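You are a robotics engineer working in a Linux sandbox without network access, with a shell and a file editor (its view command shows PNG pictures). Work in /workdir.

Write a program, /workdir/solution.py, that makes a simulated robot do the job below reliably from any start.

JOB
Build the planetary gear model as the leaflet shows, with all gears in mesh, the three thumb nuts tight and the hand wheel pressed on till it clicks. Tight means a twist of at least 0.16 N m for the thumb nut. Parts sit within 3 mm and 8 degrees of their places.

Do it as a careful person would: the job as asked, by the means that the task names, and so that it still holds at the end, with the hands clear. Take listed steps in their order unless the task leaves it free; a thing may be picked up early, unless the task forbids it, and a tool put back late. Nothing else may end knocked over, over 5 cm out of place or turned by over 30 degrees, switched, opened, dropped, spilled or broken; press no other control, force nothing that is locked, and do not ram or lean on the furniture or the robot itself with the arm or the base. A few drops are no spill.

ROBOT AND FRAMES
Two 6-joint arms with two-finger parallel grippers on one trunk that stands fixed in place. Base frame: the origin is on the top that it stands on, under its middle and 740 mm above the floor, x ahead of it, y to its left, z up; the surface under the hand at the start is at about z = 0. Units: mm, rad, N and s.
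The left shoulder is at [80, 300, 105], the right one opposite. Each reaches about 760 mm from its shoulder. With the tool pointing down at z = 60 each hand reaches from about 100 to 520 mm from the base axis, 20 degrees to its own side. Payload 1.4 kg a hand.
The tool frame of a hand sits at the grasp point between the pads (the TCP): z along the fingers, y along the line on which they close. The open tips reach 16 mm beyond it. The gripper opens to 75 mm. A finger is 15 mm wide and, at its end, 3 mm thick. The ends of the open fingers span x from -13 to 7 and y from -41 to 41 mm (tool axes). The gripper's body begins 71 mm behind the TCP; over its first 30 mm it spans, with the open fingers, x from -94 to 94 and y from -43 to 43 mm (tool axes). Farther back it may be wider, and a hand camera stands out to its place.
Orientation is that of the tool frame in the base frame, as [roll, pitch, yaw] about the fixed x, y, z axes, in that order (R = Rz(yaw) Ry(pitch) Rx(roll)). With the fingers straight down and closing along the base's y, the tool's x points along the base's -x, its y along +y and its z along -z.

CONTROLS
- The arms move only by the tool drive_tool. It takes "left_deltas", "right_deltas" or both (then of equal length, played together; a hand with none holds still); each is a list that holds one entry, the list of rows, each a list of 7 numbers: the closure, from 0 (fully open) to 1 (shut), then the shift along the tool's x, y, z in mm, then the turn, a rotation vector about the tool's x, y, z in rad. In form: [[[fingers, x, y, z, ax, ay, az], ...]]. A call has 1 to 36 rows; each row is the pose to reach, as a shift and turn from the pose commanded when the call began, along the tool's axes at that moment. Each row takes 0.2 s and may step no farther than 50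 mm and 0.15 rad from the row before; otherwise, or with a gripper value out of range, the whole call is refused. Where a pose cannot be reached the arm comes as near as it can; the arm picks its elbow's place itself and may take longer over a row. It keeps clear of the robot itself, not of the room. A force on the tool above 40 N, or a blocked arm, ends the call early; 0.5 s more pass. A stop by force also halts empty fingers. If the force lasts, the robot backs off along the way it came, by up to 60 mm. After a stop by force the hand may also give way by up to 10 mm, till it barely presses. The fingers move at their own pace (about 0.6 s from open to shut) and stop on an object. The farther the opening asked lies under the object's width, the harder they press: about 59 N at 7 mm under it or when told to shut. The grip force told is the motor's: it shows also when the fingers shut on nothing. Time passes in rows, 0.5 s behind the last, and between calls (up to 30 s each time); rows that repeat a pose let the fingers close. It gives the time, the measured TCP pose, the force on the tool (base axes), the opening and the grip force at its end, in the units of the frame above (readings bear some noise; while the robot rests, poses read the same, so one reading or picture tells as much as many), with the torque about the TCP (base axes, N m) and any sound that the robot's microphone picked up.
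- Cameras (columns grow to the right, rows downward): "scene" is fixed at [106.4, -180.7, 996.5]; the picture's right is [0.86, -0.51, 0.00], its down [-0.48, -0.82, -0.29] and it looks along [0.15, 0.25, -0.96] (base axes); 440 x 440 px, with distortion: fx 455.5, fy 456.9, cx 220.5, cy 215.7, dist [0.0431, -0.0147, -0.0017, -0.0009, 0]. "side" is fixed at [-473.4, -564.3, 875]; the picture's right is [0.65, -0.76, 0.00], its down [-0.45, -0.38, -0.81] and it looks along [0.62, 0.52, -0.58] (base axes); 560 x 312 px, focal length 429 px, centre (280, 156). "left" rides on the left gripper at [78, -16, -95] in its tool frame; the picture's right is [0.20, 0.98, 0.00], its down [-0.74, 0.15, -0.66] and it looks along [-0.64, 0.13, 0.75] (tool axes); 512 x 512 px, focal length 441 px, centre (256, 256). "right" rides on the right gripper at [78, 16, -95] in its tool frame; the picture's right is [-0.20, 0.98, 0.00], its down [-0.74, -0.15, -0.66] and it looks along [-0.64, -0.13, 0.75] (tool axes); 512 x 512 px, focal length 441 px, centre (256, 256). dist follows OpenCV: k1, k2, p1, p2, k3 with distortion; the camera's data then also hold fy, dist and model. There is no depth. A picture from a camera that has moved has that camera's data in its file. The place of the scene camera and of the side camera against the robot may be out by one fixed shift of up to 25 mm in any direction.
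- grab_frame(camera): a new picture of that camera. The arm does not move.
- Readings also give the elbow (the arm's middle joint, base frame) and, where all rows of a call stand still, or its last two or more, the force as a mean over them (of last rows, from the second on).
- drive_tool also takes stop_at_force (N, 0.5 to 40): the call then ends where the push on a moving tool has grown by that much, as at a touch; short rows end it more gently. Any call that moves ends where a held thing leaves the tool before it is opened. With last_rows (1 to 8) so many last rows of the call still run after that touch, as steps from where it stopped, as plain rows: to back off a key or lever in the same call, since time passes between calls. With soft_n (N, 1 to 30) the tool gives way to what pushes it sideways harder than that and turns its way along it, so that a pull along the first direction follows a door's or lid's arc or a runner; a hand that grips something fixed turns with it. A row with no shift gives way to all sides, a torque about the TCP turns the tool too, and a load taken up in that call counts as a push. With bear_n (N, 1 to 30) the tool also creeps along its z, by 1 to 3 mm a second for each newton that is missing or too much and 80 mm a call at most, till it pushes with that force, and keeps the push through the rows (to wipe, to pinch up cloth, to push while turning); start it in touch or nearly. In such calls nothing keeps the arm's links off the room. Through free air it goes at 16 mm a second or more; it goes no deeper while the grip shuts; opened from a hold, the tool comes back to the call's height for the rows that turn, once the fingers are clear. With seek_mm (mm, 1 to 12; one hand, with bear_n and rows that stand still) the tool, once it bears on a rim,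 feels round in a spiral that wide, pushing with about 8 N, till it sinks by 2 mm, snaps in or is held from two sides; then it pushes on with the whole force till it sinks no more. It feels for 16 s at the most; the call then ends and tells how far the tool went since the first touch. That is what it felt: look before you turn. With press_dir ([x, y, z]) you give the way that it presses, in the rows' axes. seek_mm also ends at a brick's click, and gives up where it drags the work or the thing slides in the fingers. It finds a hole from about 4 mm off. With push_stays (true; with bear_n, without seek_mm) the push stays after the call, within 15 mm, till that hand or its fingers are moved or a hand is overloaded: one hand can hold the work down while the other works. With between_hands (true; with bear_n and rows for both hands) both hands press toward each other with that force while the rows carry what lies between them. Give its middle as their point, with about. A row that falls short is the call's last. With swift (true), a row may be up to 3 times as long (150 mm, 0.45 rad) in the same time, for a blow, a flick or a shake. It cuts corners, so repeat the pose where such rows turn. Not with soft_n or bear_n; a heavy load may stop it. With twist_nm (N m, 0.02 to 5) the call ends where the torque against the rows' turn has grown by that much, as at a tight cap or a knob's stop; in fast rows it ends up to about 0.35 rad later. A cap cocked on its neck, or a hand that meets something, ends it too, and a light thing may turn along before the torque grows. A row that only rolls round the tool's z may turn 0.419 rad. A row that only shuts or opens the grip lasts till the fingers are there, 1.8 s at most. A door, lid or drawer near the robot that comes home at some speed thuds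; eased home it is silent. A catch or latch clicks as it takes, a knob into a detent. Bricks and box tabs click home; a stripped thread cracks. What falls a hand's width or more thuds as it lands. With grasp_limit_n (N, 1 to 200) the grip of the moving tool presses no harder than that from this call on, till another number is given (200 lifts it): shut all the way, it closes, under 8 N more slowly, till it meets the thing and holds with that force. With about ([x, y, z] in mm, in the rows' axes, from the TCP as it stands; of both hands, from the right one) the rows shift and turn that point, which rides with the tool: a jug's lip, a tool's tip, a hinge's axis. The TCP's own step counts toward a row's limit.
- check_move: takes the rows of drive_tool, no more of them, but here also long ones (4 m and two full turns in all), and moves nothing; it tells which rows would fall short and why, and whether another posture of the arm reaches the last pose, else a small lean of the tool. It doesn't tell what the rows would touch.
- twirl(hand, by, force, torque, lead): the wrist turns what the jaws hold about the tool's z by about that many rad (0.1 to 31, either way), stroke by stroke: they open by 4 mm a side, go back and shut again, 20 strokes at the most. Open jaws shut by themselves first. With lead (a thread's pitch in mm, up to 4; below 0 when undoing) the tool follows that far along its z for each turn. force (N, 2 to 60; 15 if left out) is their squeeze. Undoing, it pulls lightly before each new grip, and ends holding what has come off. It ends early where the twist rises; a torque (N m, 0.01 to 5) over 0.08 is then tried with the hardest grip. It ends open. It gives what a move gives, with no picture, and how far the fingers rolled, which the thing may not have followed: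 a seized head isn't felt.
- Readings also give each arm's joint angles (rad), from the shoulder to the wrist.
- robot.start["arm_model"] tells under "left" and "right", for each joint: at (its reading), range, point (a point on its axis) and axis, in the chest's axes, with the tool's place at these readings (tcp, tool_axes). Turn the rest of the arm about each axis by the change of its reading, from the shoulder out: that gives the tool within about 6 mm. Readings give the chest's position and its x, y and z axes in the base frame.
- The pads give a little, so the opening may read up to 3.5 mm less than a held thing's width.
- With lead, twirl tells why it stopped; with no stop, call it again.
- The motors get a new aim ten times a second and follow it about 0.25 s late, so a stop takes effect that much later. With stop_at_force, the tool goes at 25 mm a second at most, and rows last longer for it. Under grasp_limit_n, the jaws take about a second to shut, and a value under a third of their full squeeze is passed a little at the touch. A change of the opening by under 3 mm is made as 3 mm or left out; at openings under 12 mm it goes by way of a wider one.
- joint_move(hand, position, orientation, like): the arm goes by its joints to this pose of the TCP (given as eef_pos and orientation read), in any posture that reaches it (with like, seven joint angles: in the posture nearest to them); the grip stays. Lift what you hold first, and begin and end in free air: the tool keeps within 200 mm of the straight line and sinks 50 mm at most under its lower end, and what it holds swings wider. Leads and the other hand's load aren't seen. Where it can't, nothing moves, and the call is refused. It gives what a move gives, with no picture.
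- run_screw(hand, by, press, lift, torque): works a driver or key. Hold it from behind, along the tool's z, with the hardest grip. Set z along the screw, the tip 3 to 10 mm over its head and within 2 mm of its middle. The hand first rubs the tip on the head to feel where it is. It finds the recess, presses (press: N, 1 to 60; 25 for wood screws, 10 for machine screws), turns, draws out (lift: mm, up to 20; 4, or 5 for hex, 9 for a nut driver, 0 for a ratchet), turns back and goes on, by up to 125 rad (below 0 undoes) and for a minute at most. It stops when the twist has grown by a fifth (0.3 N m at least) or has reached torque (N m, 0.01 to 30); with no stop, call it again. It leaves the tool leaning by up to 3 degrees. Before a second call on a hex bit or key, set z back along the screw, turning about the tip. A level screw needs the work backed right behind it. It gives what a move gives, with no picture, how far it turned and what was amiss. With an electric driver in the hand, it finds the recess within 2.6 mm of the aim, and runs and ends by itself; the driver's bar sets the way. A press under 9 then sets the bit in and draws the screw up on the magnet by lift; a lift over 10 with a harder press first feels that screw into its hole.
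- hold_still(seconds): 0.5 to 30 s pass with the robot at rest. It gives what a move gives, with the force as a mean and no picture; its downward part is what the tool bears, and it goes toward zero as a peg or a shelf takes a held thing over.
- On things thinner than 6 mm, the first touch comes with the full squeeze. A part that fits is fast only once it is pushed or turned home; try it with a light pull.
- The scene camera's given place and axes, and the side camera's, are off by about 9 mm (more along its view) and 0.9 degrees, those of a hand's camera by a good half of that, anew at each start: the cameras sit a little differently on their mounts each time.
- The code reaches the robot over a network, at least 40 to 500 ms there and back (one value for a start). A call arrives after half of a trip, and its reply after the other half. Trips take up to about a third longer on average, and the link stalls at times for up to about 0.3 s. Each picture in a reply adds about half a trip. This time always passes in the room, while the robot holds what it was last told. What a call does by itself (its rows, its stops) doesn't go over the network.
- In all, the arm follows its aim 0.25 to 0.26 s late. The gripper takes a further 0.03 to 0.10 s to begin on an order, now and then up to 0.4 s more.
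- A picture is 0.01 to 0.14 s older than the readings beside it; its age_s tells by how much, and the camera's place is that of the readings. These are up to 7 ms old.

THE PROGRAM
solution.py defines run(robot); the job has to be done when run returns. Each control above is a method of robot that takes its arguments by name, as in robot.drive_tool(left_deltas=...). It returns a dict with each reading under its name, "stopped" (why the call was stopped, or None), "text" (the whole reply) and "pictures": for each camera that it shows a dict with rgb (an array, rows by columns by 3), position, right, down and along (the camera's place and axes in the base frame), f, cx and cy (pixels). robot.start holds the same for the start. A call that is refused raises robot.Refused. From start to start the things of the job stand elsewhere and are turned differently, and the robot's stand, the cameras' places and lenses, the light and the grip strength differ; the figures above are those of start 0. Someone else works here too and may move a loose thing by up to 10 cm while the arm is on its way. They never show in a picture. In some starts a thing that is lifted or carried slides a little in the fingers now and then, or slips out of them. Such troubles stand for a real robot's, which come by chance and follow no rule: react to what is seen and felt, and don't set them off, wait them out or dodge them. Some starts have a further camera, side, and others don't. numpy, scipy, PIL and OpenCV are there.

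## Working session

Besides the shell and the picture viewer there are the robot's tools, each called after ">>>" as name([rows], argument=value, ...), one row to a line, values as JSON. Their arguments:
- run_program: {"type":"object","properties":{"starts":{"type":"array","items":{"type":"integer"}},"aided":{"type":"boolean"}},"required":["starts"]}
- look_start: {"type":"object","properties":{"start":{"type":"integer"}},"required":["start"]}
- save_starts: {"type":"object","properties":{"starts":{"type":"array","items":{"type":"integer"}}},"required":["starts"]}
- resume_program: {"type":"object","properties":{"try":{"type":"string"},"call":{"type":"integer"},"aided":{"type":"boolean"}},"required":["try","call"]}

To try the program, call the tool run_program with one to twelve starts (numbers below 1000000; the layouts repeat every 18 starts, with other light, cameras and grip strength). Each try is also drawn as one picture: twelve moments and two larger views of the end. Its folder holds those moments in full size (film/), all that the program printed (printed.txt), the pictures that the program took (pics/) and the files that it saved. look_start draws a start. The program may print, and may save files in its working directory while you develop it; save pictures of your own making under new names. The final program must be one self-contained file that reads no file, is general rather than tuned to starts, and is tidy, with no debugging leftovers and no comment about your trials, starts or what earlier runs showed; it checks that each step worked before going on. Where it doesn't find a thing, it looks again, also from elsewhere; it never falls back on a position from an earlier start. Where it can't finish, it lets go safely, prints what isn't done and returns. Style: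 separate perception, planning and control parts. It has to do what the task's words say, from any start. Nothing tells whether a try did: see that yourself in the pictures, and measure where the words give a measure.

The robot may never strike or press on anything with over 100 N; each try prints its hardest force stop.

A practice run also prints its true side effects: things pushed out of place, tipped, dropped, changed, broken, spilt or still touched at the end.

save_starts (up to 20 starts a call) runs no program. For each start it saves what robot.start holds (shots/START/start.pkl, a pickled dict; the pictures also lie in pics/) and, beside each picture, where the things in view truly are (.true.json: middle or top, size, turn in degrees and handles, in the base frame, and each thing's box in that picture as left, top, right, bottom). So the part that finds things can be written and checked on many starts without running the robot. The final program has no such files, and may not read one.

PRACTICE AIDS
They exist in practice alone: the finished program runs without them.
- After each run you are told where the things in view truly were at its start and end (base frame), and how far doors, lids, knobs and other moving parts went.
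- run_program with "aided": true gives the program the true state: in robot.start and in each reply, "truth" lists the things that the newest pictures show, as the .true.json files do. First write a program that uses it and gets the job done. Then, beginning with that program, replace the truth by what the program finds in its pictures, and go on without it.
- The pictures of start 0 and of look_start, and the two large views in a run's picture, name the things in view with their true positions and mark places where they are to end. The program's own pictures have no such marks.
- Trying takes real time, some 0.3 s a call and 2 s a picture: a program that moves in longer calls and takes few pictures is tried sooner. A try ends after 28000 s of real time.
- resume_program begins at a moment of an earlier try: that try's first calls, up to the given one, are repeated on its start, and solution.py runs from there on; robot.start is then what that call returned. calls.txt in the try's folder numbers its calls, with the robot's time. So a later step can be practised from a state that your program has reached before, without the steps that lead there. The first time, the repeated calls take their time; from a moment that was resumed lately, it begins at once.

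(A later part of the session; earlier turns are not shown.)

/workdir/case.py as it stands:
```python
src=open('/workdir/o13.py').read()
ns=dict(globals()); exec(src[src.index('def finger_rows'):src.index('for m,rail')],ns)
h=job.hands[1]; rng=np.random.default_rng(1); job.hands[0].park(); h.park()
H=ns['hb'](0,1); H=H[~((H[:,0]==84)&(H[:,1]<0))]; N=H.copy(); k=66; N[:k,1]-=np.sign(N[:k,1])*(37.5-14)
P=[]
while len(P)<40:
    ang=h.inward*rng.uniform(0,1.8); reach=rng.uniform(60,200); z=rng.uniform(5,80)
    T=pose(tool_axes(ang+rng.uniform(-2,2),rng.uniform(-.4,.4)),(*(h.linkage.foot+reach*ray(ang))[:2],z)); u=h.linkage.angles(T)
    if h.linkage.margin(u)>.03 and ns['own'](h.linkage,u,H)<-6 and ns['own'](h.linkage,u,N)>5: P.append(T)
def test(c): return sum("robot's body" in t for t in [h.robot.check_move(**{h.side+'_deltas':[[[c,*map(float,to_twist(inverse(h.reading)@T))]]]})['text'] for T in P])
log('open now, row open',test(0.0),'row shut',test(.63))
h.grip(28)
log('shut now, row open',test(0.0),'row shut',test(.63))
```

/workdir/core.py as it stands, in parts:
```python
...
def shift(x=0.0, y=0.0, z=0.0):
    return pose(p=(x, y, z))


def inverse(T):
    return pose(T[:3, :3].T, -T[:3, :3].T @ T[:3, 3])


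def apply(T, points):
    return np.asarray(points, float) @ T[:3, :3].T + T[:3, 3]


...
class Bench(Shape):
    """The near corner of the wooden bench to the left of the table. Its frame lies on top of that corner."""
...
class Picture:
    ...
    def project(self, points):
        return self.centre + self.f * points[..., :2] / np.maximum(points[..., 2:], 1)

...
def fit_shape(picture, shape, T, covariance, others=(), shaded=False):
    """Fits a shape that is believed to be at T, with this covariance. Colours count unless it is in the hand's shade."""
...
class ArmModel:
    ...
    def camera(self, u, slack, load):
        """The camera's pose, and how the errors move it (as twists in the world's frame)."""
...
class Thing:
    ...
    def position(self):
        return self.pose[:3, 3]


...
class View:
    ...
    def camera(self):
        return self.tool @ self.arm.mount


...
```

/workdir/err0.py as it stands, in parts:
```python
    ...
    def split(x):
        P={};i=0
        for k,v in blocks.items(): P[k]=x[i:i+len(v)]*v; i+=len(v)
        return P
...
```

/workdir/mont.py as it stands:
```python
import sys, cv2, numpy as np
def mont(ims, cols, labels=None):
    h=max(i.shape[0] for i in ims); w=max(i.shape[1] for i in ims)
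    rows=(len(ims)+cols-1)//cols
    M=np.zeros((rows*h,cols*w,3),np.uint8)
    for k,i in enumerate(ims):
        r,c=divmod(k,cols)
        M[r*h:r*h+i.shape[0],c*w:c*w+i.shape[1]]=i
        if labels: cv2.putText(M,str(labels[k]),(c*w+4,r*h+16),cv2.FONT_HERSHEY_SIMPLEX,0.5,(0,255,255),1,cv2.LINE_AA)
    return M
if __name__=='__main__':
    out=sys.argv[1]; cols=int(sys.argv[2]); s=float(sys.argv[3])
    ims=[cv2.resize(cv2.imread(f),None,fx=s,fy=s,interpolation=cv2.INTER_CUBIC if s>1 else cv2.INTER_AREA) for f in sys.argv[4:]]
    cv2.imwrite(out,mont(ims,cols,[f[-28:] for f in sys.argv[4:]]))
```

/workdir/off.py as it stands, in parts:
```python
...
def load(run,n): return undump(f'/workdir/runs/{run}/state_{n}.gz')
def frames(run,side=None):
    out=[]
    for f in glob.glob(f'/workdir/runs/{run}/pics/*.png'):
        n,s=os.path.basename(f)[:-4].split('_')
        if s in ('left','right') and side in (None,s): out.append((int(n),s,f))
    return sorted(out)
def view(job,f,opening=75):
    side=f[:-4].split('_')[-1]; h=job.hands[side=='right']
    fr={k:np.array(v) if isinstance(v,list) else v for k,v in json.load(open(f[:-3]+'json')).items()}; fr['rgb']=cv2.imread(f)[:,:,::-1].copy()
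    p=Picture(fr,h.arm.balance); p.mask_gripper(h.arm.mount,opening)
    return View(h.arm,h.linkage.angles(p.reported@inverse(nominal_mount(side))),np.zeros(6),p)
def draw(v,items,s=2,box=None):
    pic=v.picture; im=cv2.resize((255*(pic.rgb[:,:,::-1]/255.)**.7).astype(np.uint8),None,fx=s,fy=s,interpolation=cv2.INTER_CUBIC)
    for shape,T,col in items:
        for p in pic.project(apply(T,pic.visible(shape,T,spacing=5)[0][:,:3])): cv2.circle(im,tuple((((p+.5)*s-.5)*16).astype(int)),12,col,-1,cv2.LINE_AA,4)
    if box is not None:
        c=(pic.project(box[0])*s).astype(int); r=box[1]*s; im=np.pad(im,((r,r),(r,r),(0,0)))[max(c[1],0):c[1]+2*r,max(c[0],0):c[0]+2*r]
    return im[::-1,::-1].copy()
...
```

```bash
cd /workdir && cat > o19.py <<'EOF'
from off import *
from mont import mont
import sys
ims=[];labs=[]
for run in sys.argv[1:]:
    n=min(int(f.split('_')[-1][:-3]) for f in glob.glob(f'runs/{run}/state_*'))
    job=load(run,n); sc=job.scene; B=shift(*(sc.base.position[:2]+(2,411)),117)
    vs=[]
    for k,s,f in frames(run,'left')[:40]:
        v=view(job,f)
        if v.u is None: continue
        d=norm(v.camera[:2,3]-B[:2,3]); uv=v.picture.project(apply(inverse(v.camera),B[:3,3]))
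        vs.append((d,k,v))
    for d,k,v in sorted(vs,key=lambda x:x[0])[:3]:
        fit=fit_shape(v.picture,Bench(),inverse(v.camera)@B,np.diag([16,12,1,.003,.003,.03])**2)
        ims.append(draw(v,[(Bench(),inverse(v.camera)@B,(0,0,255)),(Bench(),fit.pose,(0,255,0))],1)); labs.append('%s #%d d%.0f sc %.2f seen %.2f %s'%(run[-3:],k,d,fit.score,fit.seen,((v.camera@fit.pose)[:3,3]-B[:3,3]).round()))
cv2.imwrite('view/a.png',mont(ims,3,labs))
EOF
python3 o19.py 043_start102 043_start105 043_start104
```

```text
(no output)
```

View /workdir/view/a.png

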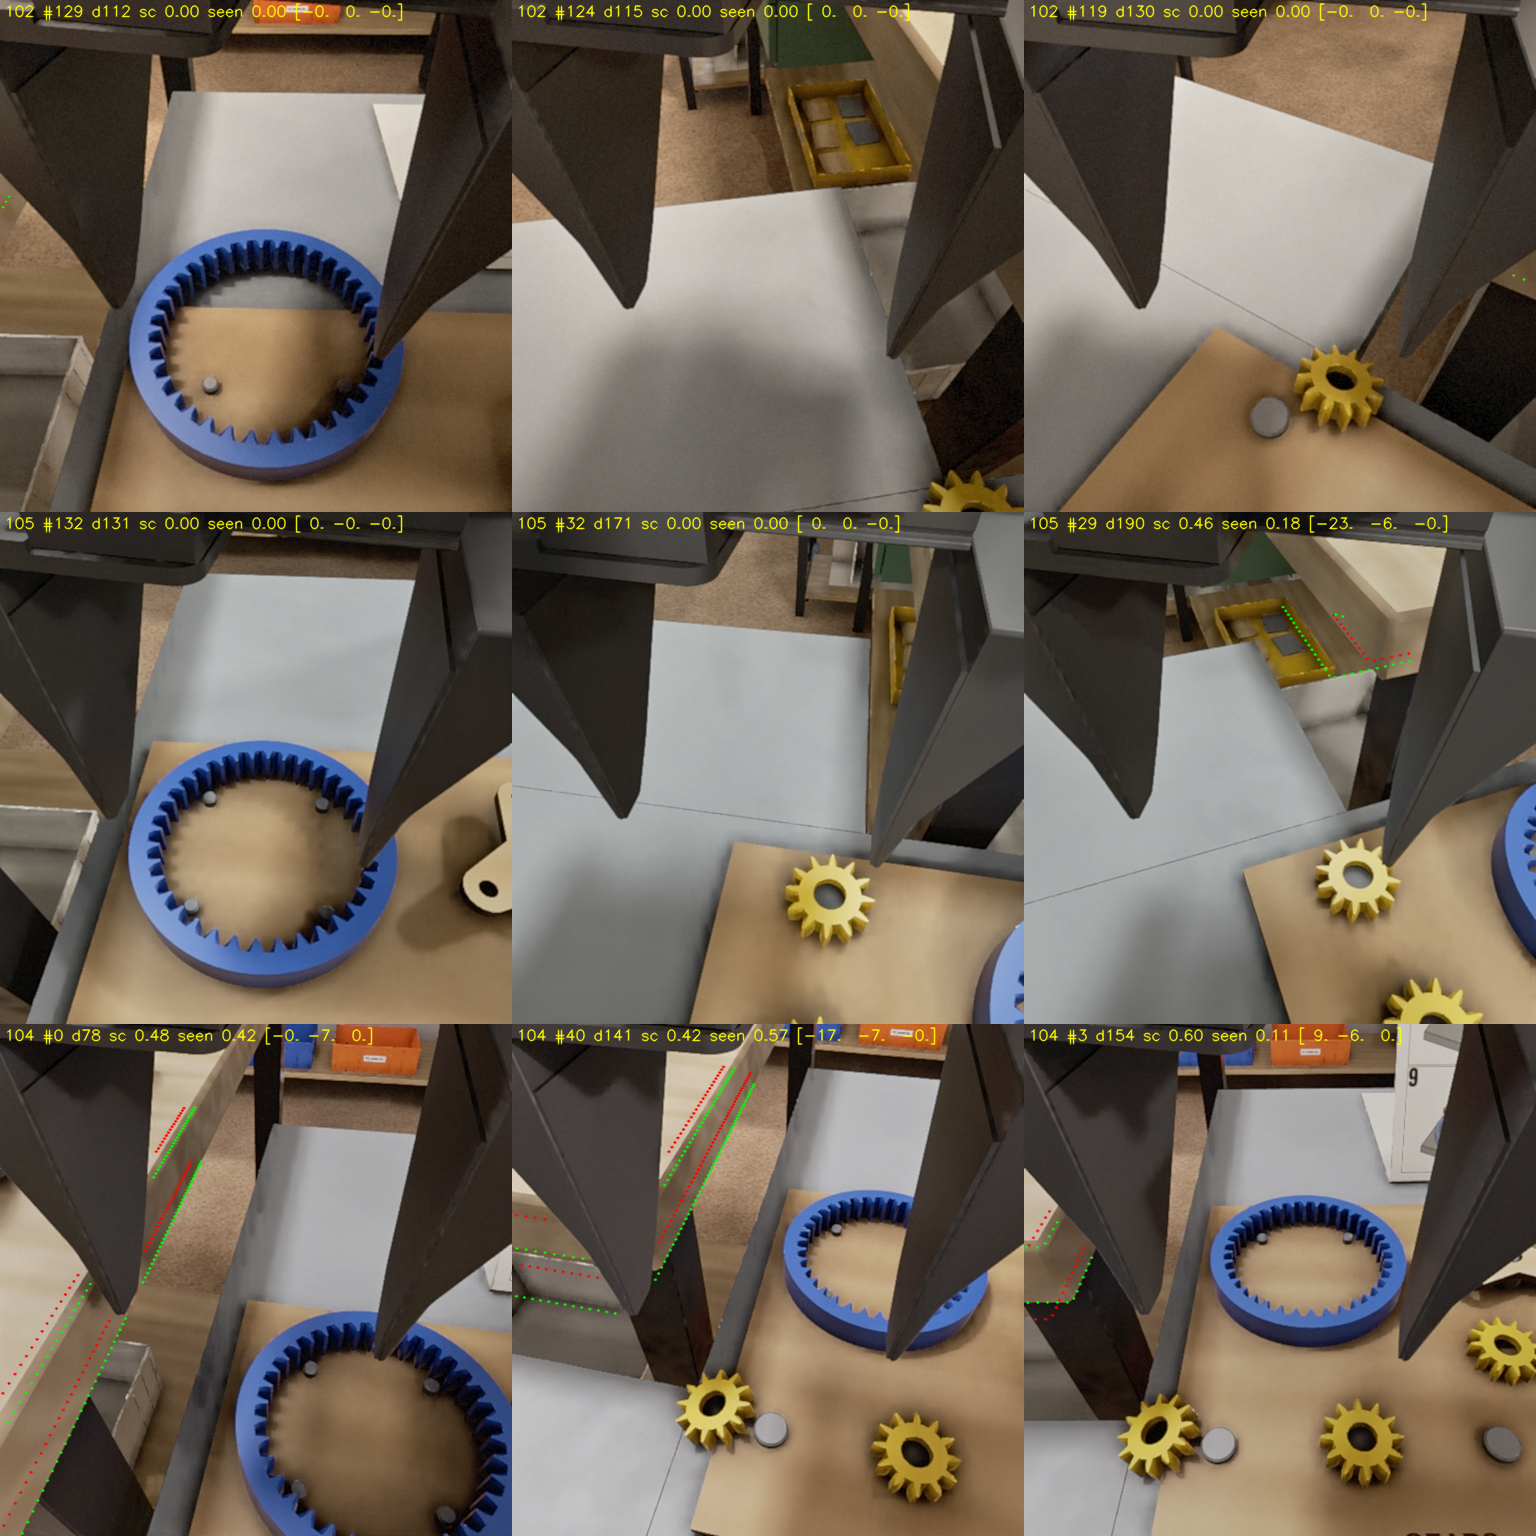

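```bash
cd /workdir && awk '/^\[32[0-9]\]|^\[3[3-9][0-9]\]/' runs/043_start101/log.txt | grep -v '\] look\|recovered' | cut -c1-220 | head -90; ls runs/043_start101/ov | awk -F_ '$1>330 && $1<400' | tr '\n' ' '
```

```text
[320]   grip 0.0  F[ 0.7 -0.3  3.9] T[ 0.01 -0.03  0.  ] w14.8
[321]   move [ 1.1 -0.  -2. ] F [ 0.   0.8 -0.7] (-124.54 235.31 12.92 | 0.2 0.2 7.5)
[322] !! drive_tool stopped in row 4 (left hand): the held thing left the tool; the commanded pose is now the measured one []
[322] TEXT drive_tool ['stopped in row 4 (left hand): the held thing left the tool; the commanded pose is now the measured one'] ['stopped', 'text', 'time', "left joints allow a turn about the tool's z of", 'stopped in r
[322] TROUBLE ('the sun gear has slipped from the fingers', array([194.25, 288.98, 132.37])) <- build advance bring mount travel follow note
[322] ##### recover sun gear [194.25 288.98 132.37] t=542 cpu=88 real=844 mem=283
[325]   grip 75.0  F[-0.5  0.1  0.4] T[-0.01  0.01  0.01] w75.1
[326]   grip 75.0  F[ 0.4 -0.2 -0.1] T[ 0.02 -0.04 -0.02] w75.1
[326] search (array([194.25, 288.98, 132.37]),) ['sun gear']
[328] confirm sun gea(209,357,28.8 t116|0.13/1)
[334]   -> sun gea(211,359,25.0 t116|0.34/4)
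[334] ===== sun gear  t=560 cpu=92 real=863 mem=283
[334] take left sun gea(211,359,25.0 t116|0.34/4) cost 37.9 RELAY [186.   216.93  18.7 ] tilt 0.40
[337]   move [-1.1 -0.6 -1. ] F [0.6 0.7 0.2]
[339]   grip 25.8  F[ 0.  -0.5 -0.6] T[0.   0.05 0.  ] w25.6
[340]   move [-0.2 -0.1  0.9] F [-0.2  0.1  0.5]
[341]   move [-0.6  1.2  1.2] F [-0.5 -0.2  0.8]
[342]   move [-0.3  0.6 -0.6] F [-0.7 -0.1  1.2]
[343]   grip 0.0  F[ 0.8  0.  -0.4] T[0.01 0.02 0.01] w19.3
[344]   grip 25.8  F[ 0.4 -0.3  0.3] T[ 0.02 -0.02  0.01] w25.4
[344] TROUBLE ('the fingers have not closed on the sun gear', array([211.07, 357.21,  25.86])) <- build advance bring take close_on
[344] ##### recover sun gear [211.07 357.21  25.86] t=577 cpu=93 real=877 mem=283
[346]   move [2.2 0.9 0.4] F [ 0.4 -0.3 -1.2]
[349]   grip 75.0  F[-0.4  0.2 -0.5] T[ 0.02 -0.01  0.02] w75.1
[349] search (array([211.07, 357.21,  25.86]),) ['sun gear']
[351] confirm sun gea(211,345,28.0 t115|0.10/1)
[357]   -> sun gea(212,345,25.3 t116|0.36/4)
[357] ===== sun gear  t=596 cpu=98 real=897 mem=283
[357] take left sun gea(212,345,25.3 t116|0.36/4) cost 35.0 RELAY [191.95 216.19  17.91] tilt 0.10
[360]   move [ 1.3 -0.4  0.3] F [ 0.2  1.2 -0.7]
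[362]   grip 25.8  F[-1.  -0.5 -1.1] T[-0.01  0.01 -0.04] w25.6
[363]   move [-1.2  0.6  0.8] F [-0.4  0.2  0.6]
[364]   move [1.6 0.2 0.3] F [-0.9 -0.9  0.5]
[365]   move [2.1 6.8 7.2] F [-1.3 -1.1 17.7]
[365] TROUBLE ('the fingers do not get down round the sun gear', array([212.53, 345.22,  23.23])) <- build advance bring take close_on
[365] ##### recover sun gear [212.53 345.22  23.23] t=614 cpu=99 real=911 mem=283
[367]   move [-2.5 -4.6 -7.8] F [ 0.1 -0.4 -0.1]
[370]   grip 75.0  F[ 0.3 -0.6 -0.3] T[-0.01  0.05 -0.01] w75.1
[370] search (array([212.53, 345.22,  23.23]),) ['sun gear']
[372] confirm sun gea(225,341,24.2 t116|0.10/1)
[378]   -> sun gea(224,341,24.6 t116|0.40/4)
[378] ===== sun gear  t=636 cpu=104 real=935 mem=283
[378] take left sun gea(224,341,24.6 t116|0.40/4) cost 27.1 RELAY [173.02 200.72  15.  ] tilt 0.25
[379]   grip 45.0  F[-1.4 -0.7 -1.2] T[0.   0.02 0.02] w45.0
[382]   move [-1.6  0.2  1.3] F [-0.2 -0.2  0.5]
[384]   grip 25.8  F[ 0.7 -0.8  0.9] T[-0.01  0.03  0.02] w25.9
[385]   move [0.2 0.2 0.7] F [ 0.5 -0.2  0.7]
[386]   move [ -4.1 -20.5  13.8] F [-0.7  1.2 16.4]
[386] TROUBLE ('the fingers do not get down round the sun gear', array([224.62, 340.41,  28.  ])) <- build advance bring take close_on
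[386] ##### recover sun gear [224.62 340.41  28.  ] t=651 cpu=105 real=947 mem=283
[388]   move [  2.6  14.  -14.7] F [-0.3 -0.1  0.5]
[391]   grip 75.0  F[ 0.9 -0.3  0.2] T[-0.01  0.    0.02] w75.1
[391] search (array([224.62, 340.41,  28.  ]),) ['sun gear']
[393] confirm sun gea(226,344,22.4 t116|0.04/1)
[399]   -> sun gea(225,344,24.4 t116|0.34/4)
[399] ===== sun gear  t=671 cpu=110 real=970 mem=283
[399] take left sun gea(225,344,24.4 t116|0.34/4) cost 29.5 RELAY [178.62 200.4   16.6 ] tilt 0.25
0332_look.jpg 0334_look.jpg 0336_look.jpg 0338_look.jpg 0351_look.jpg 0353_look.jpg 0355_look.jpg 0357_look.jpg 0359_look.jpg 0361_look.jpg 0372_look.jpg 0374_look.jpg 0376_look.jpg 0378_look.jpg 0381_look.jpg 0383_look.jpg 0393_look.jpg 0395_look.jpg 0397_look.jpg 0399_look.jpg 
```

```bash
cd /workdir && python3 mont.py view/a.png 3 0.6 runs/043_start101/ov/0{334,336,338,359,361,383}_look.jpg; cat exp.py; cat src/30*.py | head -c 24000
```

```text
from dev import *
import hooks,dev
def only(job,*keep):
    job.steps[:]=[s for s in job.steps if any(k in s.name for k in keep)]
def drops(*shapes):
    """practice the recovery: open the fingers once in mid-carry"""
    todo=list(shapes); f=Hand.drive
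    def drive(h,rows,**o):
        if h.load and h.load.shape in todo and not o and traceback.extract_stack()[-3].name=='travel':
            todo.remove(h.load.shape); k=max(2,len(rows)//2); log('DROP',h.load.shape.name)
            R=[[h.closure if i<k-1 else 1-min(75,h.opening+14)/75,*map(float,r)] for i,r in enumerate(rows[:k+1])]; R+=[[1.0,*R[-1][1:]]]*4
            r=h.robot.drive_tool(**{h.side+'_deltas':[R]}); return r
        return f(h,rows,**o)
    Hand.drive=drive
def topple(job,shape,lean=-.62):
    P=job.planner; o=[]
    for t in (t for t in job.scene.parts if t.shape is shape):
        P.refresh(t); o+=[(*p,h,t) for h in job.hands for p in itertools.islice(P.picks(h,t,.6,[]),1)]
    _,g,h,t=min(o,key=lambda x:x[0]); job.fitter.take(Plan(h,g,t.pose,0),t)
    for x in [x for x in job.scene.parts if x.shape is shape]: job.scene.discard(x)
    c=[]
    for a in np.arange(24)*PI/12:
        T=shape.centred(tool_axes(a,lean)@g[:3,:3].T,P.spare_place(shape,h)[:3,3]); T=shift(z=-min(shape.lowest(T),P.headroom(T@g,30,0)-2.5,(moved(T@g,hand_balls(30,h.side))@(0,0,1,-1))[hand_balls(30,h.side)[:,3]>0].min()-6))@T
        c.append((P.strain(h,T@g,(0,30),30)+P.crowding(h,T@g,30),a,T))
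    c,a,T=min(c); log('topple',c,a,shape.lowest(T))
    job.fitter.set_down(Plan(h,g,T,0,True))
    for x in [x for x in job.scene.parts if x.shape is shape and tilt_of(x.pose)<.3 and norm(x.position-T[:3,3])>50]: job.scene.discard(x)
MODE=open('/workdir/mode.txt').read().split()
def run(job,start):
    try:
        if 'raw' in MODE: return exec(open('/workdir/case.py').read(),{**globals(),**locals()})
        if not job.scene.base: job.survey()
        if 'full' not in MODE: exec(open('/workdir/case.py').read(),{**globals(),**locals()})
        job.build()
    except job.errors as e: log('STOPPED',repr(e)); traceback.print_exc(file=sys.stdout)
    job.stand_back()

# ======================================================================
# Perception: edges in pictures, and shapes fitted to them
# ======================================================================

def sample(image, uv):
    grid = uv.reshape(uv.shape[0], -1, 2).astype(np.float32)
    return cv2.remap(image, grid, None, cv2.INTER_LINEAR, borderMode=cv2.BORDER_REPLICATE).reshape(*uv.shape[:-1], -1)


def oriented_edges(image, where):
    """Twelve maps of how plain an edge is, from 0 to 255; the normal of map k points at k * 15 degrees."""
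    gx, gy = (cv2.Scharr(image, -1, *d, scale=1 / 32) for d in ((1, 0), (0, 1)))
    xx, xy, yy = (cv2.transform(a * b, np.full((1, 3), 1 / 3)) for a, b in ((gx, gx), (gx, gy), (gy, gy)))
    gain = where / (cv2.blur(image.mean(2), (3, 3)) + 25)
    maps = np.empty((12, *xx.shape), np.uint8)
    for k in range(6):
        c, s, _ = np.float32(ray(k * PI / 12))
        across = np.maximum(c * c * xx + 2 * c * s * xy + s * s * yy, 0)
        excess = np.sqrt(across) - np.sqrt(np.maximum(xx + yy - across, 0))
        for index, sign in ((k, 1), (k + 6, -1)):
            grade = np.maximum(sign * excess - 0.5, 0) * gain
            maps[index] = 255 * grade / (grade + 0.05)
    return maps


def facing_of(angle):
    return np.round(angle * 12 / PI).astype(int) % 12


def smeared(maps, blur):
    reach = cv2.getStructuringElement(cv2.MORPH_ELLIPSE, (2 * (blur // 2) + 1,) * 2)
    return np.array([cv2.GaussianBlur(cv2.dilate(m, reach), (0, 0), 0.6 * blur) for m in maps])


@dataclass
class Fit:
    """A shape fitted to a picture. The edges' cost of a twist x from `pose` is x'Hx - 2b'x."""
    pose: np.ndarray        # in the camera's frame
    H: np.ndarray
    b: np.ndarray
    score: float            # how well the visible outline lies on edges, 0 to 1
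    seen: float             # the share of the outline that is in view


class Picture:
    def __init__(self, frame, balance=1.0):
        self.frame, self.rgb, self.f = frame, frame["rgb"], frame["f"]
        self.centre = np.array([frame["cx"], frame["cy"]]) - 0.5
        axes = np.stack([frame["right"], frame["down"], frame["along"]], 1)
        self.reported = pose(Rotation.from_matrix(axes).as_matrix(), frame["position"])
        self.clear = np.ones(self.rgb.shape[:2], bool)
        self.balance, self.maps = balance, {}

    @cached_property
    def image(self):
        return cv2.GaussianBlur(np.float32(self.rgb * self.balance), (0, 0), 0.6)

    @cached_property
    def slopes(self):
        return [cv2.Scharr(self.image, -1, *d, scale=1 / 32) for d in ((1, 0), (0, 1))]

    @cached_property
    def light(self):
        return cv2.GaussianBlur(self.image.mean(2), (0, 0), 2)

    def forget(self):
        """Frees the memory that the derived images take."""
        self.maps = {}
        for name in ("image", "slopes", "light"):
            self.__dict__.pop(name, None)

    def project(self, points):
        return self.centre + self.f * points[..., :2] / np.maximum(points[..., 2:], 1)

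    def mask_gripper(self, mount, opening):
        pieces = [[(x, y, z) for x in (8, -60) for y in (-60, 60) for z in (-64, -85)]]
        for side in (1, -1):
            pieces += [on_finger(p, side, opening) for p in (FINGER[1:6], np.r_[FINGER[[0, 1, 5, 6, 7]], FINGER_ROOT])]
        mask = np.zeros(self.clear.shape, np.uint8)
        for piece in pieces:
            cv2.fillConvexPoly(mask, cv2.convexHull(np.round(self.project(apply(inverse(mount), piece))).astype(np.int32)), 1)
        self.clear = cv2.dilate(mask, np.ones((7, 7), np.uint8)) == 0

    def shows(self, uv):
        size = np.array(self.clear.shape[::-1])
        at = np.clip(np.round(uv), 0, size - 1).astype(int)
        return ((at > 1) & (at < size - 2)).all(-1) & self.clear[at[..., 1], at[..., 0]]

    def trace(self, T, edges):
        """Edges as points in the camera's frame, their pixels and their normals in the picture."""
        points = apply(T, edges[:, :3])
        uv = self.project(points)
        t = self.project(points + 0.1 * edges[:, 3:] @ T[:3, :3].T) - uv
        return points, uv, t[:, ::-1] * (-1, 1) / (norm(t, axis=1)[:, None] + 1e-9)

    def contrast(self, uv, normal, along=(0.0,), dark=False):
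        """Strength of the edges with these normals at these pixels: raw, and graded from 0 to 1.

        With `dark`, only edges count whose darker side is the one the normal points to."""
        tangent = normal[..., ::-1] * (-1, 1)
        gx, gy = (np.mean([sample(g, uv + k * tangent) for k in along], 0) for g in self.slopes)
        across, aslant = (np.sqrt(np.mean((gx * d[..., :1] + gy * d[..., 1:]) ** 2, -1)) for d in (normal, tangent))
        grade = np.maximum(across - aslant - 0.4, 0) / (sample(self.light, uv)[..., 0] + 25)
        if dark:
            grade *= np.sum(gx * normal[..., :1] + gy * normal[..., 1:], -1) < 0
        return across, grade / (grade + 0.04) * self.shows(uv)

    def nearest_edges(self, uv, normal, reach, dark):
        """For each pixel, the offset along its normal to the likeliest edge, and that edge's grade."""
        steps = np.arange(-reach - 0.5, reach + 0.51, 0.5)
        raw, grade = self.contrast(uv[:, None] + steps[:, None] * normal[:, None], normal[:, None], (-1, 0, 1), dark)
        a, b, c = raw[:, :-2], raw[:, 1:-1], raw[:, 2:]
        grade = grade[:, 1:-1] * ((b >= a) & (b > c))
        offset = steps[1:-1] + np.clip(0.25 * (a - c) / np.minimum(a - 2 * b + c, -1e-6), -0.5, 0.5)
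        best = np.arange(len(uv)), np.argmax(grade * np.exp(-(offset / reach) ** 2), 1)
        return offset[best], grade[best]

    def visible(self, shape, T, others=(), spacing=3.0, slop=1.0):
        """The edges of a shape at T that should be in view, and their share of its outline."""
        eye = inverse(T)[:3, 3]
        edges = shape.outline(eye, spacing * norm(eye) / self.f)
        points = apply(T, edges[:, :3])
        keep = self.shows(self.project(points)) & (points[:, 2] > 20)
        for other, place in others:
            back = inverse(place)
            keep &= ~other.hides(apply(back, points), back[:3, 3], slop)
        return edges[keep], keep.mean() if len(keep) else 0.0

    def sensitivity(self, T, edges, points, normal):
        """How far each edge moves along its normal, in pixels, for a twist of the shape."""
        g = self.f / points[:, 2:] * np.c_[normal, -np.sum(normal * points[:, :2], 1) / points[:, 2]] @ T[:3, :3]
        return np.c_[g, np.cross(edges[:, :3], g)]

    def edge_maps(self, blur):
        if blur not in self.maps:
            self.maps[blur] = smeared(self.edge_maps(0), blur) if blur else oriented_edges(self.image, self.clear)
        return self.maps[blur]

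    def match(self, uv, normal, blur):
        """How well each of many outlines lies on edges with these normals, from 0 to 1."""
        at = np.clip(np.round(uv), 0, self.clear.shape[0] - 1).astype(int)
        return self.edge_maps(blur)[facing_of(bearing_of(normal.T)), at[..., 1], at[..., 0]].mean(1) / 255

    def slide(self, shape, T, reach, others):
        """Shifts a shape across the line of sight to where it meets most edges. Gives the score and the pose."""
        edges, seen = self.visible(shape, T, others, spacing=5.0)
        if seen < 0.5:
            return 0.0, T
        _, uv, normal = self.trace(T, edges)
        shifts = np.stack(np.meshgrid(*[np.linspace(-reach, reach, 15)] * 2), -1).reshape(-1, 2)
        scores = self.match(uv + shifts[:, None] * self.f / T[2, 3], normal, 2)
        return scores.max(), shift(*shifts[scores.argmax()]) @ T

    def search(self, shape, T, covariance, others=(), count=400):
        """The pose near T at which a shape meets most edges, found by a shrinking random search."""
        edges = self.visible(shape, T, others)[0]
        if len(edges) < 6:
            return T
        edges = edges[np.linspace(0, len(edges) - 1, min(len(edges), 140)).astype(int)]
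        points, _, normal = self.trace(T, edges)
        J = self.sensitivity(T, edges, points, normal)
        stiffness, prior = J.T @ J / len(J), np.linalg.inv(covariance)
        spread = np.sqrt(np.trace(stiffness @ covariance))
        random = np.random.default_rng(0)
        x = random.standard_normal((3 * count, 6)) @ np.linalg.cholesky(covariance).T
        for blur in [b for b in (6, 6, 4, 4) if b < 0.6 * spread] + [2, 2, 1, 1]:
            turned = np.einsum("kij,nj->kni", Rotation.from_rotvec(x[:, 3:]).as_matrix(), edges[:, :3], optimize=True)
            score = self.match(self.project(apply(T, turned + x[:, None, :3])), normal, blur) - 0.003 * np.sum(x @ prior * x, 1)
            best = x[np.argsort(-score)[:count // 16]]
            stride = np.linalg.cholesky(np.linalg.inv(stiffness / (0.4 * blur) ** 2 + 4 * prior))
            x = np.r_[best, np.repeat(best, 16, 0) + random.standard_normal((16 * len(best), 6)) @ stride.T]
        return T @ from_twist(best[0])

    def fit(self, shape, T, prior, reaches=(4, 3, 2, 2), others=(), mean=None):
        """Fits a shape's pose to the edges near it; `prior` is the information about `mean`, in the shape's frame."""
        mean = T if mean is None else mean
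        for reach in reaches:
            edges, seen = self.visible(shape, T, others)
            if len(edges) < 6:
                return Fit(T, np.zeros((6, 6)), np.zeros(6), 0.0, 0.0)
            points, uv, normal = self.trace(T, edges)
            offset, grade = self.nearest_edges(uv, normal, reach, shape.dark)
            J = self.sensitivity(T, edges, points, normal)
            x, away, scale = np.zeros(6), to_twist(inverse(mean) @ T), max(0.6, 0.3 * reach)
            for _ in range(4):
                weight = grade / (1 + ((offset - J @ x) / scale) ** 2) ** 2 / scale ** 2
                H, b = J.T @ (J * weight[:, None]), J.T @ (weight * offset)
                x = np.linalg.solve(H + prior, b - prior @ away)
            T = T @ from_twist(x)
        score = np.mean(grade * np.exp(-0.5 * ((offset - J @ x) / 0.8) ** 2))
        return Fit(T, H, b - H @ x, score / shape.plainness(inverse(T)[:3, 3]), seen)


def nominal_mount(side):
    """Where a hand's camera is meant to sit, in the tool's frame."""
    s = 1 if side == "left" else -1
    right, along = np.array([0.203 * s, 0.979, 0]), np.array([-0.643, 0.1333 * s, 0.754])
    return pose(Rotation.from_matrix(np.stack([right, np.cross(along, right), along], 1)).as_matrix(), (77.8, -16 * s, -94.5))


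def measure_mount(pictures, side, opening):
    """Where the camera really sits, from the outline of the dark fingers in its pictures."""
    picture = Picture({**pictures[0].frame, "rgb": np.mean([p.rgb for p in pictures], 0)})
    fingers, nominal = Fingers(opening), inverse(nominal_mount(side))
    steps = np.arange(-50.0, 51, 2)
    shifts = np.array(list(itertools.product(steps, steps)))
    light = np.log(picture.image.mean(2) + 15)
    back = adjoint(nominal)
    prior = back.T @ information(5, 5, 5, 0.006, 0.006, 0.006) @ back
    fits = []
    for depth in (-8, 0, 8):
        T = shift(z=depth) @ nominal
        _, uv, normal = picture.trace(T, picture.visible(fingers, T, spacing=8)[0])
        outside, inside = (sample(light, uv[:, None] + shifts + k * normal[:, None]) for k in (-5, 5))
        T = shift(*shifts[np.tanh(2 * (outside - inside)).mean(0).argmax()] * 130 / picture.f) @ T
        fits.append(picture.fit(fingers, T, prior, (10, 7, 5, 4, 3, 2, 2), mean=nominal))
    return inverse(max(fits, key=lambda f: f.score).pose)


class Ground:
    """A picture laid flat on a level plane, to search it for the faces of parts."""
    RANGE = 480.0

    def __init__(self, picture, camera, z, grain):
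        self.z, self.grain = z, grain
        corners = np.array([(u, v, 1.0) for u in (-0.58, 0.58) for v in (-0.58, 0, 0.58)]) @ camera[:3, :3].T
        corners *= ((camera[2, 3] - z) / np.maximum(-corners[:, 2], 0.05))[:, None]
        corners = camera[:2, 3] + corners[:, :2] * np.minimum(1, self.RANGE / norm(corners, axis=1))[:, None]
        self.origin = corners.min(0) - 30
        x, y = (np.arange(a, b, grain, np.float32) for a, b in zip(self.origin, corners.max(0) + 30))
        back = np.float32(inverse(camera) @ shift(z=z))[:3].T
        points = x[:, None] * back[0] + y[:, None, None] * back[1] + back[3]
        uv = picture.project(points)
        self.shown = (picture.shows(uv) & (points[..., 2] > 20) & (norm(points, axis=2) < self.RANGE)).astype(np.uint8)
        self.rgb = sample(cv2.GaussianBlur(picture.image, (0, 0), 0.6 * grain), uv)
        self.grades = oriented_edges(self.rgb, self.shown)

    def total(self, maps, offsets):
        """The mean of these maps, each read at its offset from every cell."""
        cells = np.round(offsets / self.grain).astype(int)
        h, w = self.shown.shape
        out = np.zeros((h, w), np.uint16)
        for source, (i, j) in zip(maps, cells):
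            if abs(i) < w and abs(j) < h:
                out[max(-j, 0):h - max(j, 0), max(-i, 0):w - max(i, 0)] += source[max(j, 0):h + min(j, 0), max(i, 0):w + min(i, 0)]
        return out / np.float32(len(cells))

    def search(self, edges, spots, colour, turns, blur, least, count):
        """Poses of the best matches to a face that has these edges, and this colour at these spots."""
        grades = smeared(self.grades, blur)
        colour = np.uint8(255 * colour(self.rgb)) * self.shown
        best, which = np.zeros((2, *self.shown.shape), np.float32)
        for turn in turns:
            R = rz(turn).T
            facing = facing_of(bearing_of(edges[:, 3:].T) + turn + PI / 2)
            at = (edges[:, :3] @ R)[:, :2]
            if turn == turns[0] or len(turns) > 4:
                shown = np.maximum(self.total([self.shown] * len(at), at), 0.65)
                tint = self.total([colour] * len(spots), (spots @ R)[:, :2]) / shown / 255
            score = self.total([grades[k] for k in facing], at) / shown / 255 * np.minimum(tint, 1)
            which[score > best] = turn
            best = np.maximum(best, score)
        found = []
        while len(found) < count and best.max() > least:
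            j, i = np.unravel_index(best.argmax(), best.shape)
            found.append(pose(rz(which[j, i]), (*(self.origin + self.grain * np.array([i, j])), self.z)))
            cv2.circle(best, (int(i), int(j)), int(min(np.abs(edges[:, :2]).max(), 30) / self.grain) + 1, 0, -1)
        return found


def ramp(x, low, high):
    return np.clip((x - low) / (high - low), 0, 1)


def find_base(picture, camera, base, loose, others=()):
    """The best fit of the base anywhere in a picture, or None. `loose` allows for an uncalibrated camera."""
    ground = Ground(picture, camera, base.levels[0], 3.0)
    bright = np.percentile(ground.rgb.max(2)[ground.shown > 0], 75)

    def slate(rgb):
        return ramp(rgb.max(2) / bright, 1.0, 0.72) * ramp(rgb.min(2) / (rgb.max(2) + 8), 0.5, 0.65)

    square = repeated(line((75, -70, 0), (75, 70, 0), 16), 4)
    spots = np.r_[square[::2, :3] * 0.8, square[1::3, :3] * 0.5]
    prior = information(12, 12, 12, 0.05, 0.05, 0.06) if loose else information(8, 8, 2, 0.01, 0.01, 0.06)
    fits = []
    for T in ground.search(square, spots, slate, np.arange(0, PI / 2, PI / 36), 3 if loose else 2, 0.1, 2):
        for k in range(4):
            start = inverse(camera) @ T @ pose(rz(k * PI / 2))
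            start = picture.search(base, start, np.linalg.inv(prior), others)
            fits.append(picture.fit(base, start, prior, (5, 4, 3, 2, 2), others))
    best = max(fits, key=lambda f: f.score * min(f.seen, 0.6), default=None)
    return best if best and best.score > (0.45 if loose else 0.38) and best.seen > 0.55 else None


def red(rgb):
    return ramp(rgb[..., 1] / (rgb[..., 0] + 1), 0.66, 0.45) * ramp(rgb[..., 0], 20, 40)


def yellow(rgb):
    return ramp((rgb[..., 1] - rgb[..., 2]) / (rgb[..., 0] + 10), 0.27, 0.42)


def white(rgb):
    return ramp(rgb[..., 2] / (rgb[..., 0] + 1), 0.55, 0.72) * ramp(rgb.min(-1), 50, 90)


def black(rgb):
    return ramp(rgb.max(-1), 85, 45) * ramp((rgb[..., 2] + 4) / (rgb[..., 0] + 4), 2.0, 1.4)


def blue(rgb):
    return ramp(rgb[..., 2] / (rgb[..., 0] + 10), 1.25, 1.7)


def amber(rgb):
    return np.maximum(yellow(rgb), ramp((rgb[..., 2] + 2) / (rgb[..., 1] + 2), 0.4, 0.27))


def brass(rgb):
    return np.maximum(amber(rgb), ramp(rgb[..., 0], 130, 200) * ramp(rgb[..., 2] / (rgb[..., 0] + 1), 1.02, 0.92))


def any_colour(rgb):
    return np.ones(rgb.shape[:-1])


# For each part, the large ones first: the colour of its face, the radius of a circle there
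# that has this colour, and the height at which to look for the face.
LOOKS = {RING: (blue, 62.0, 26), BRIDGE: (any_colour, 13.0, 26), WHEEL: (red, 14.0, 26), SUN: (red, 12.0, 12),
         PLANET: (yellow, 11.0, 12), BEARING: (red, 7.7, 20), NUT: (brass, 8.0, 20), SPACER: (white, 6.8, 12),
         SLEEVE: (black, 3.0, 20)}


def face_height(shape):
    return shape.face or shape.height


def steepness(T):
    """The sine of the angle at which the camera looks down on the face of a shape at T."""
    return inverse(T)[2, 3] / norm(T[:3, 3])


def side_colour(shape):
    return {NUT: amber, BEARING: white}.get(shape, LOOKS[shape][0])


def colour_match(picture, shape, T):
    """How well a shape at T (in the camera's frame) has its colour, from 0 to 1."""
    colour, radius, _ = LOOKS[shape]
    spots = arc(radius, face_height(shape) if steepness(T) > 0 else shape.foot, radius / 4)
    if abs(steepness(T)) < (0.92 if shape in (NUT, SLEEVE) else 0.25):
        *_, radius, bottom, top = max(shape.tubes(), key=lambda tube: tube[5] - tube[4])
        colour, spots = side_colour(shape), arc(radius, (bottom + top) / 2, 1.0, bearing_of(inverse(T)[:3, 3]), 1.8)
    uv = picture.project(apply(T, spots[:, :3]))
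    uv = uv[picture.shows(uv)]
    return float(colour(sample(picture.image, uv[None])).mean()) if len(uv) else 0.5


def fit_shape(picture, shape, T, covariance, others=(), shaded=False):
    """Fits a shape that is believed to be at T, with this covariance. Colours count unless it is in the hand's shade."""
    covariance = np.array(covariance)
    if not shape.period:
        covariance[5] = covariance[:, 5] = 0
        covariance[5, 5] = 1e-8
    start = picture.search(shape, T, covariance, others)
    fit = picture.fit(shape, start, np.linalg.inv(covariance), (3, 2, 2), others, T)
    if shape in LOOKS and not shaded and colour_match(picture, shape, fit.pose) < 0.4:
        fit.score *= 0.5
    return fit


def sighting_doubt(shape, T, tilt):
    """The covariance of a pose that comes from one picture: its distance is the least sure."""
    sight = T[:3, 3] @ T[:3, :3] / norm(T[:3, 3])
    own = np.diag([1.5, 1.5, 1.0, tilt, tilt, 0.1]) ** 2 + np.pad(40 * np.outer(sight, sight), (0, 3))
    return adjoint(shift(*shape.middle)) @ own @ adjoint(shift(*shape.middle)).T


def fit_tumbled(picture, camera, shape, point, floor, others):
    """The best fit of a shape that rests any way up on a floor, and is seen in the direction of a point."""
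    eye, starts = camera[:3, 3], []
    for R in shape.orientations():
        height = floor - shape.lowest(shape.centred(R, 0))
        T = shape.centred(R, eye + (point - eye) * (height - eye[2]) / (point[2] - eye[2]))
        starts.append(picture.slide(shape, inverse(camera) @ T, 4 + min(shape.radius, 25) / 4, others))
    starts = sorted(starts, key=lambda start: -start[0] * min(1.0, 0.5 + colour_match(picture, shape, start[1])))[:5]
    return max((fit_shape(picture, shape, T, sighting_doubt(shape, T, 0.15), others) for _, T in starts), key=lambda fit: fit.score)


def patches(picture, camera, shape, z):
    """Points at height z, in the directions of patches that have a shape's colour and about its size."""
    mask = cv2.morphologyEx(np.uint8((side_colour(shape)(picture.image) > 0.5) & picture.clear), cv2.MORPH_OPEN, np.ones((5, 5)))
    _, _, stats, centres = cv2.connectedComponentsWithStats(mask)
    for area, uv in zip(stats[1:, cv2.CC_STAT_AREA], centres[1:]):
        sight = camera[:3, :3] @ np.r_[(uv - picture.centre) / picture.f, 1]
        depth = (camera[2, 3] - z) / max(-sight[2], 0.01)
        if depth * norm(sight) < 400 and 0.2 < area * (depth / picture.f / shape.radius) ** 2 / PI < 3:
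            yield camera[:3, 3] + depth * sight


def fit_jointly(sights, shape, points):
    """The pose, with its middle at one of these close points, at which a shape meets most edges in several pictures.

    Each sight holds a picture, the world's pose in its camera's frame, and which points it shows. Gives a score and the pose."""
    best, middle = (0.0, None), points.mean(0)
    moves = [picture.project(apply(back, points)) - picture.project(apply(back, middle)) for picture, back, _ in sights]
    for R in shape.orientations():
        total = np.zeros(len(points))
        for (picture, back, shown), move in zip(sights, moves):
            T = back @ shape.centred(R, middle)
            _, uv, normal = picture.trace(T, shape.outline(inverse(T)[:3, 3], 2.5))
            total += shown * picture.match(uv + move[:, None], normal, 3)
        total /= 1 + sum(shown for *_, shown in sights)
        best = max(best, (total.max(), shape.centred(R, points[total.argmax()])), key=lambda item: item[0])
    return best


def detect(picture, camera, shapes, wanted, others=(), raised=0.0, tumbled=False):
    """Finds parts of these shapes that `others` do not account for, at poses for which `wanted` holds.

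    They are taken to be about upright unless `tumbled` is set."""
    grounds, found, others = {}, [], list(others)
    for shape in (s for s in LOOKS if s in shapes):
        colour, radius, z = LOOKS[shape]
        z, grain = z + raised, 2.0 if shape.radius > 21 else 1.25
        if (z, grain) not in grounds:
            grounds[z, grain] = Ground(picture, camera, z, grain)
        edges = shape.edges(1000 * UP, 1.0)
        edges = edges[np.abs(edges[:, 2] - face_height(shape) + 1) < 1.1]
        edges = edges[np.linspace(0, len(edges) - 1, 48).astype(int)]
        turns = np.arange(0, shape.period, PI / 24) if shape.period else [0.0]
        faces = grounds[z, grain].search(edges, arc(radius, 0, radius / 2)[:, :3], colour, turns, 2, 0.2, 7)
        starts = [(T @ shift(z=-face_height(shape)), k < 2) for k, T in enumerate(faces)]
        if tumbled:
            starts += [(shift(*p - shape.middle), True) for p in patches(picture, camera, shape, raised + 3 + shape.middle[2])]
        for T, likely in starts:
            start = inverse(camera) @ T
            if not wanted(shape, T) or picture.visible(shape, start, others, slop=2.5)[1] < 0.5:
                continue
            fit = fit_shape(picture, shape, start, sighting_doubt(shape, start, 0.015), others)
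            if fit.score < 0.66:
                other = (fit_tumbled(picture, camera, shape, apply(T, shape.middle), raised + 2, others) if tumbled and likely
                         else fit_shape(picture, shape, start, sighting_doubt(shape, start, 0.2), others))
                fit = other if other.score > fit.score + 0.08 else fit
            if fit.score > 0.5 and fit.seen > 0.6 and wanted(shape, camera @ fit.pose):
                found.append((shape, fit))
                others.append((shape, fit.pose))
    return found
```

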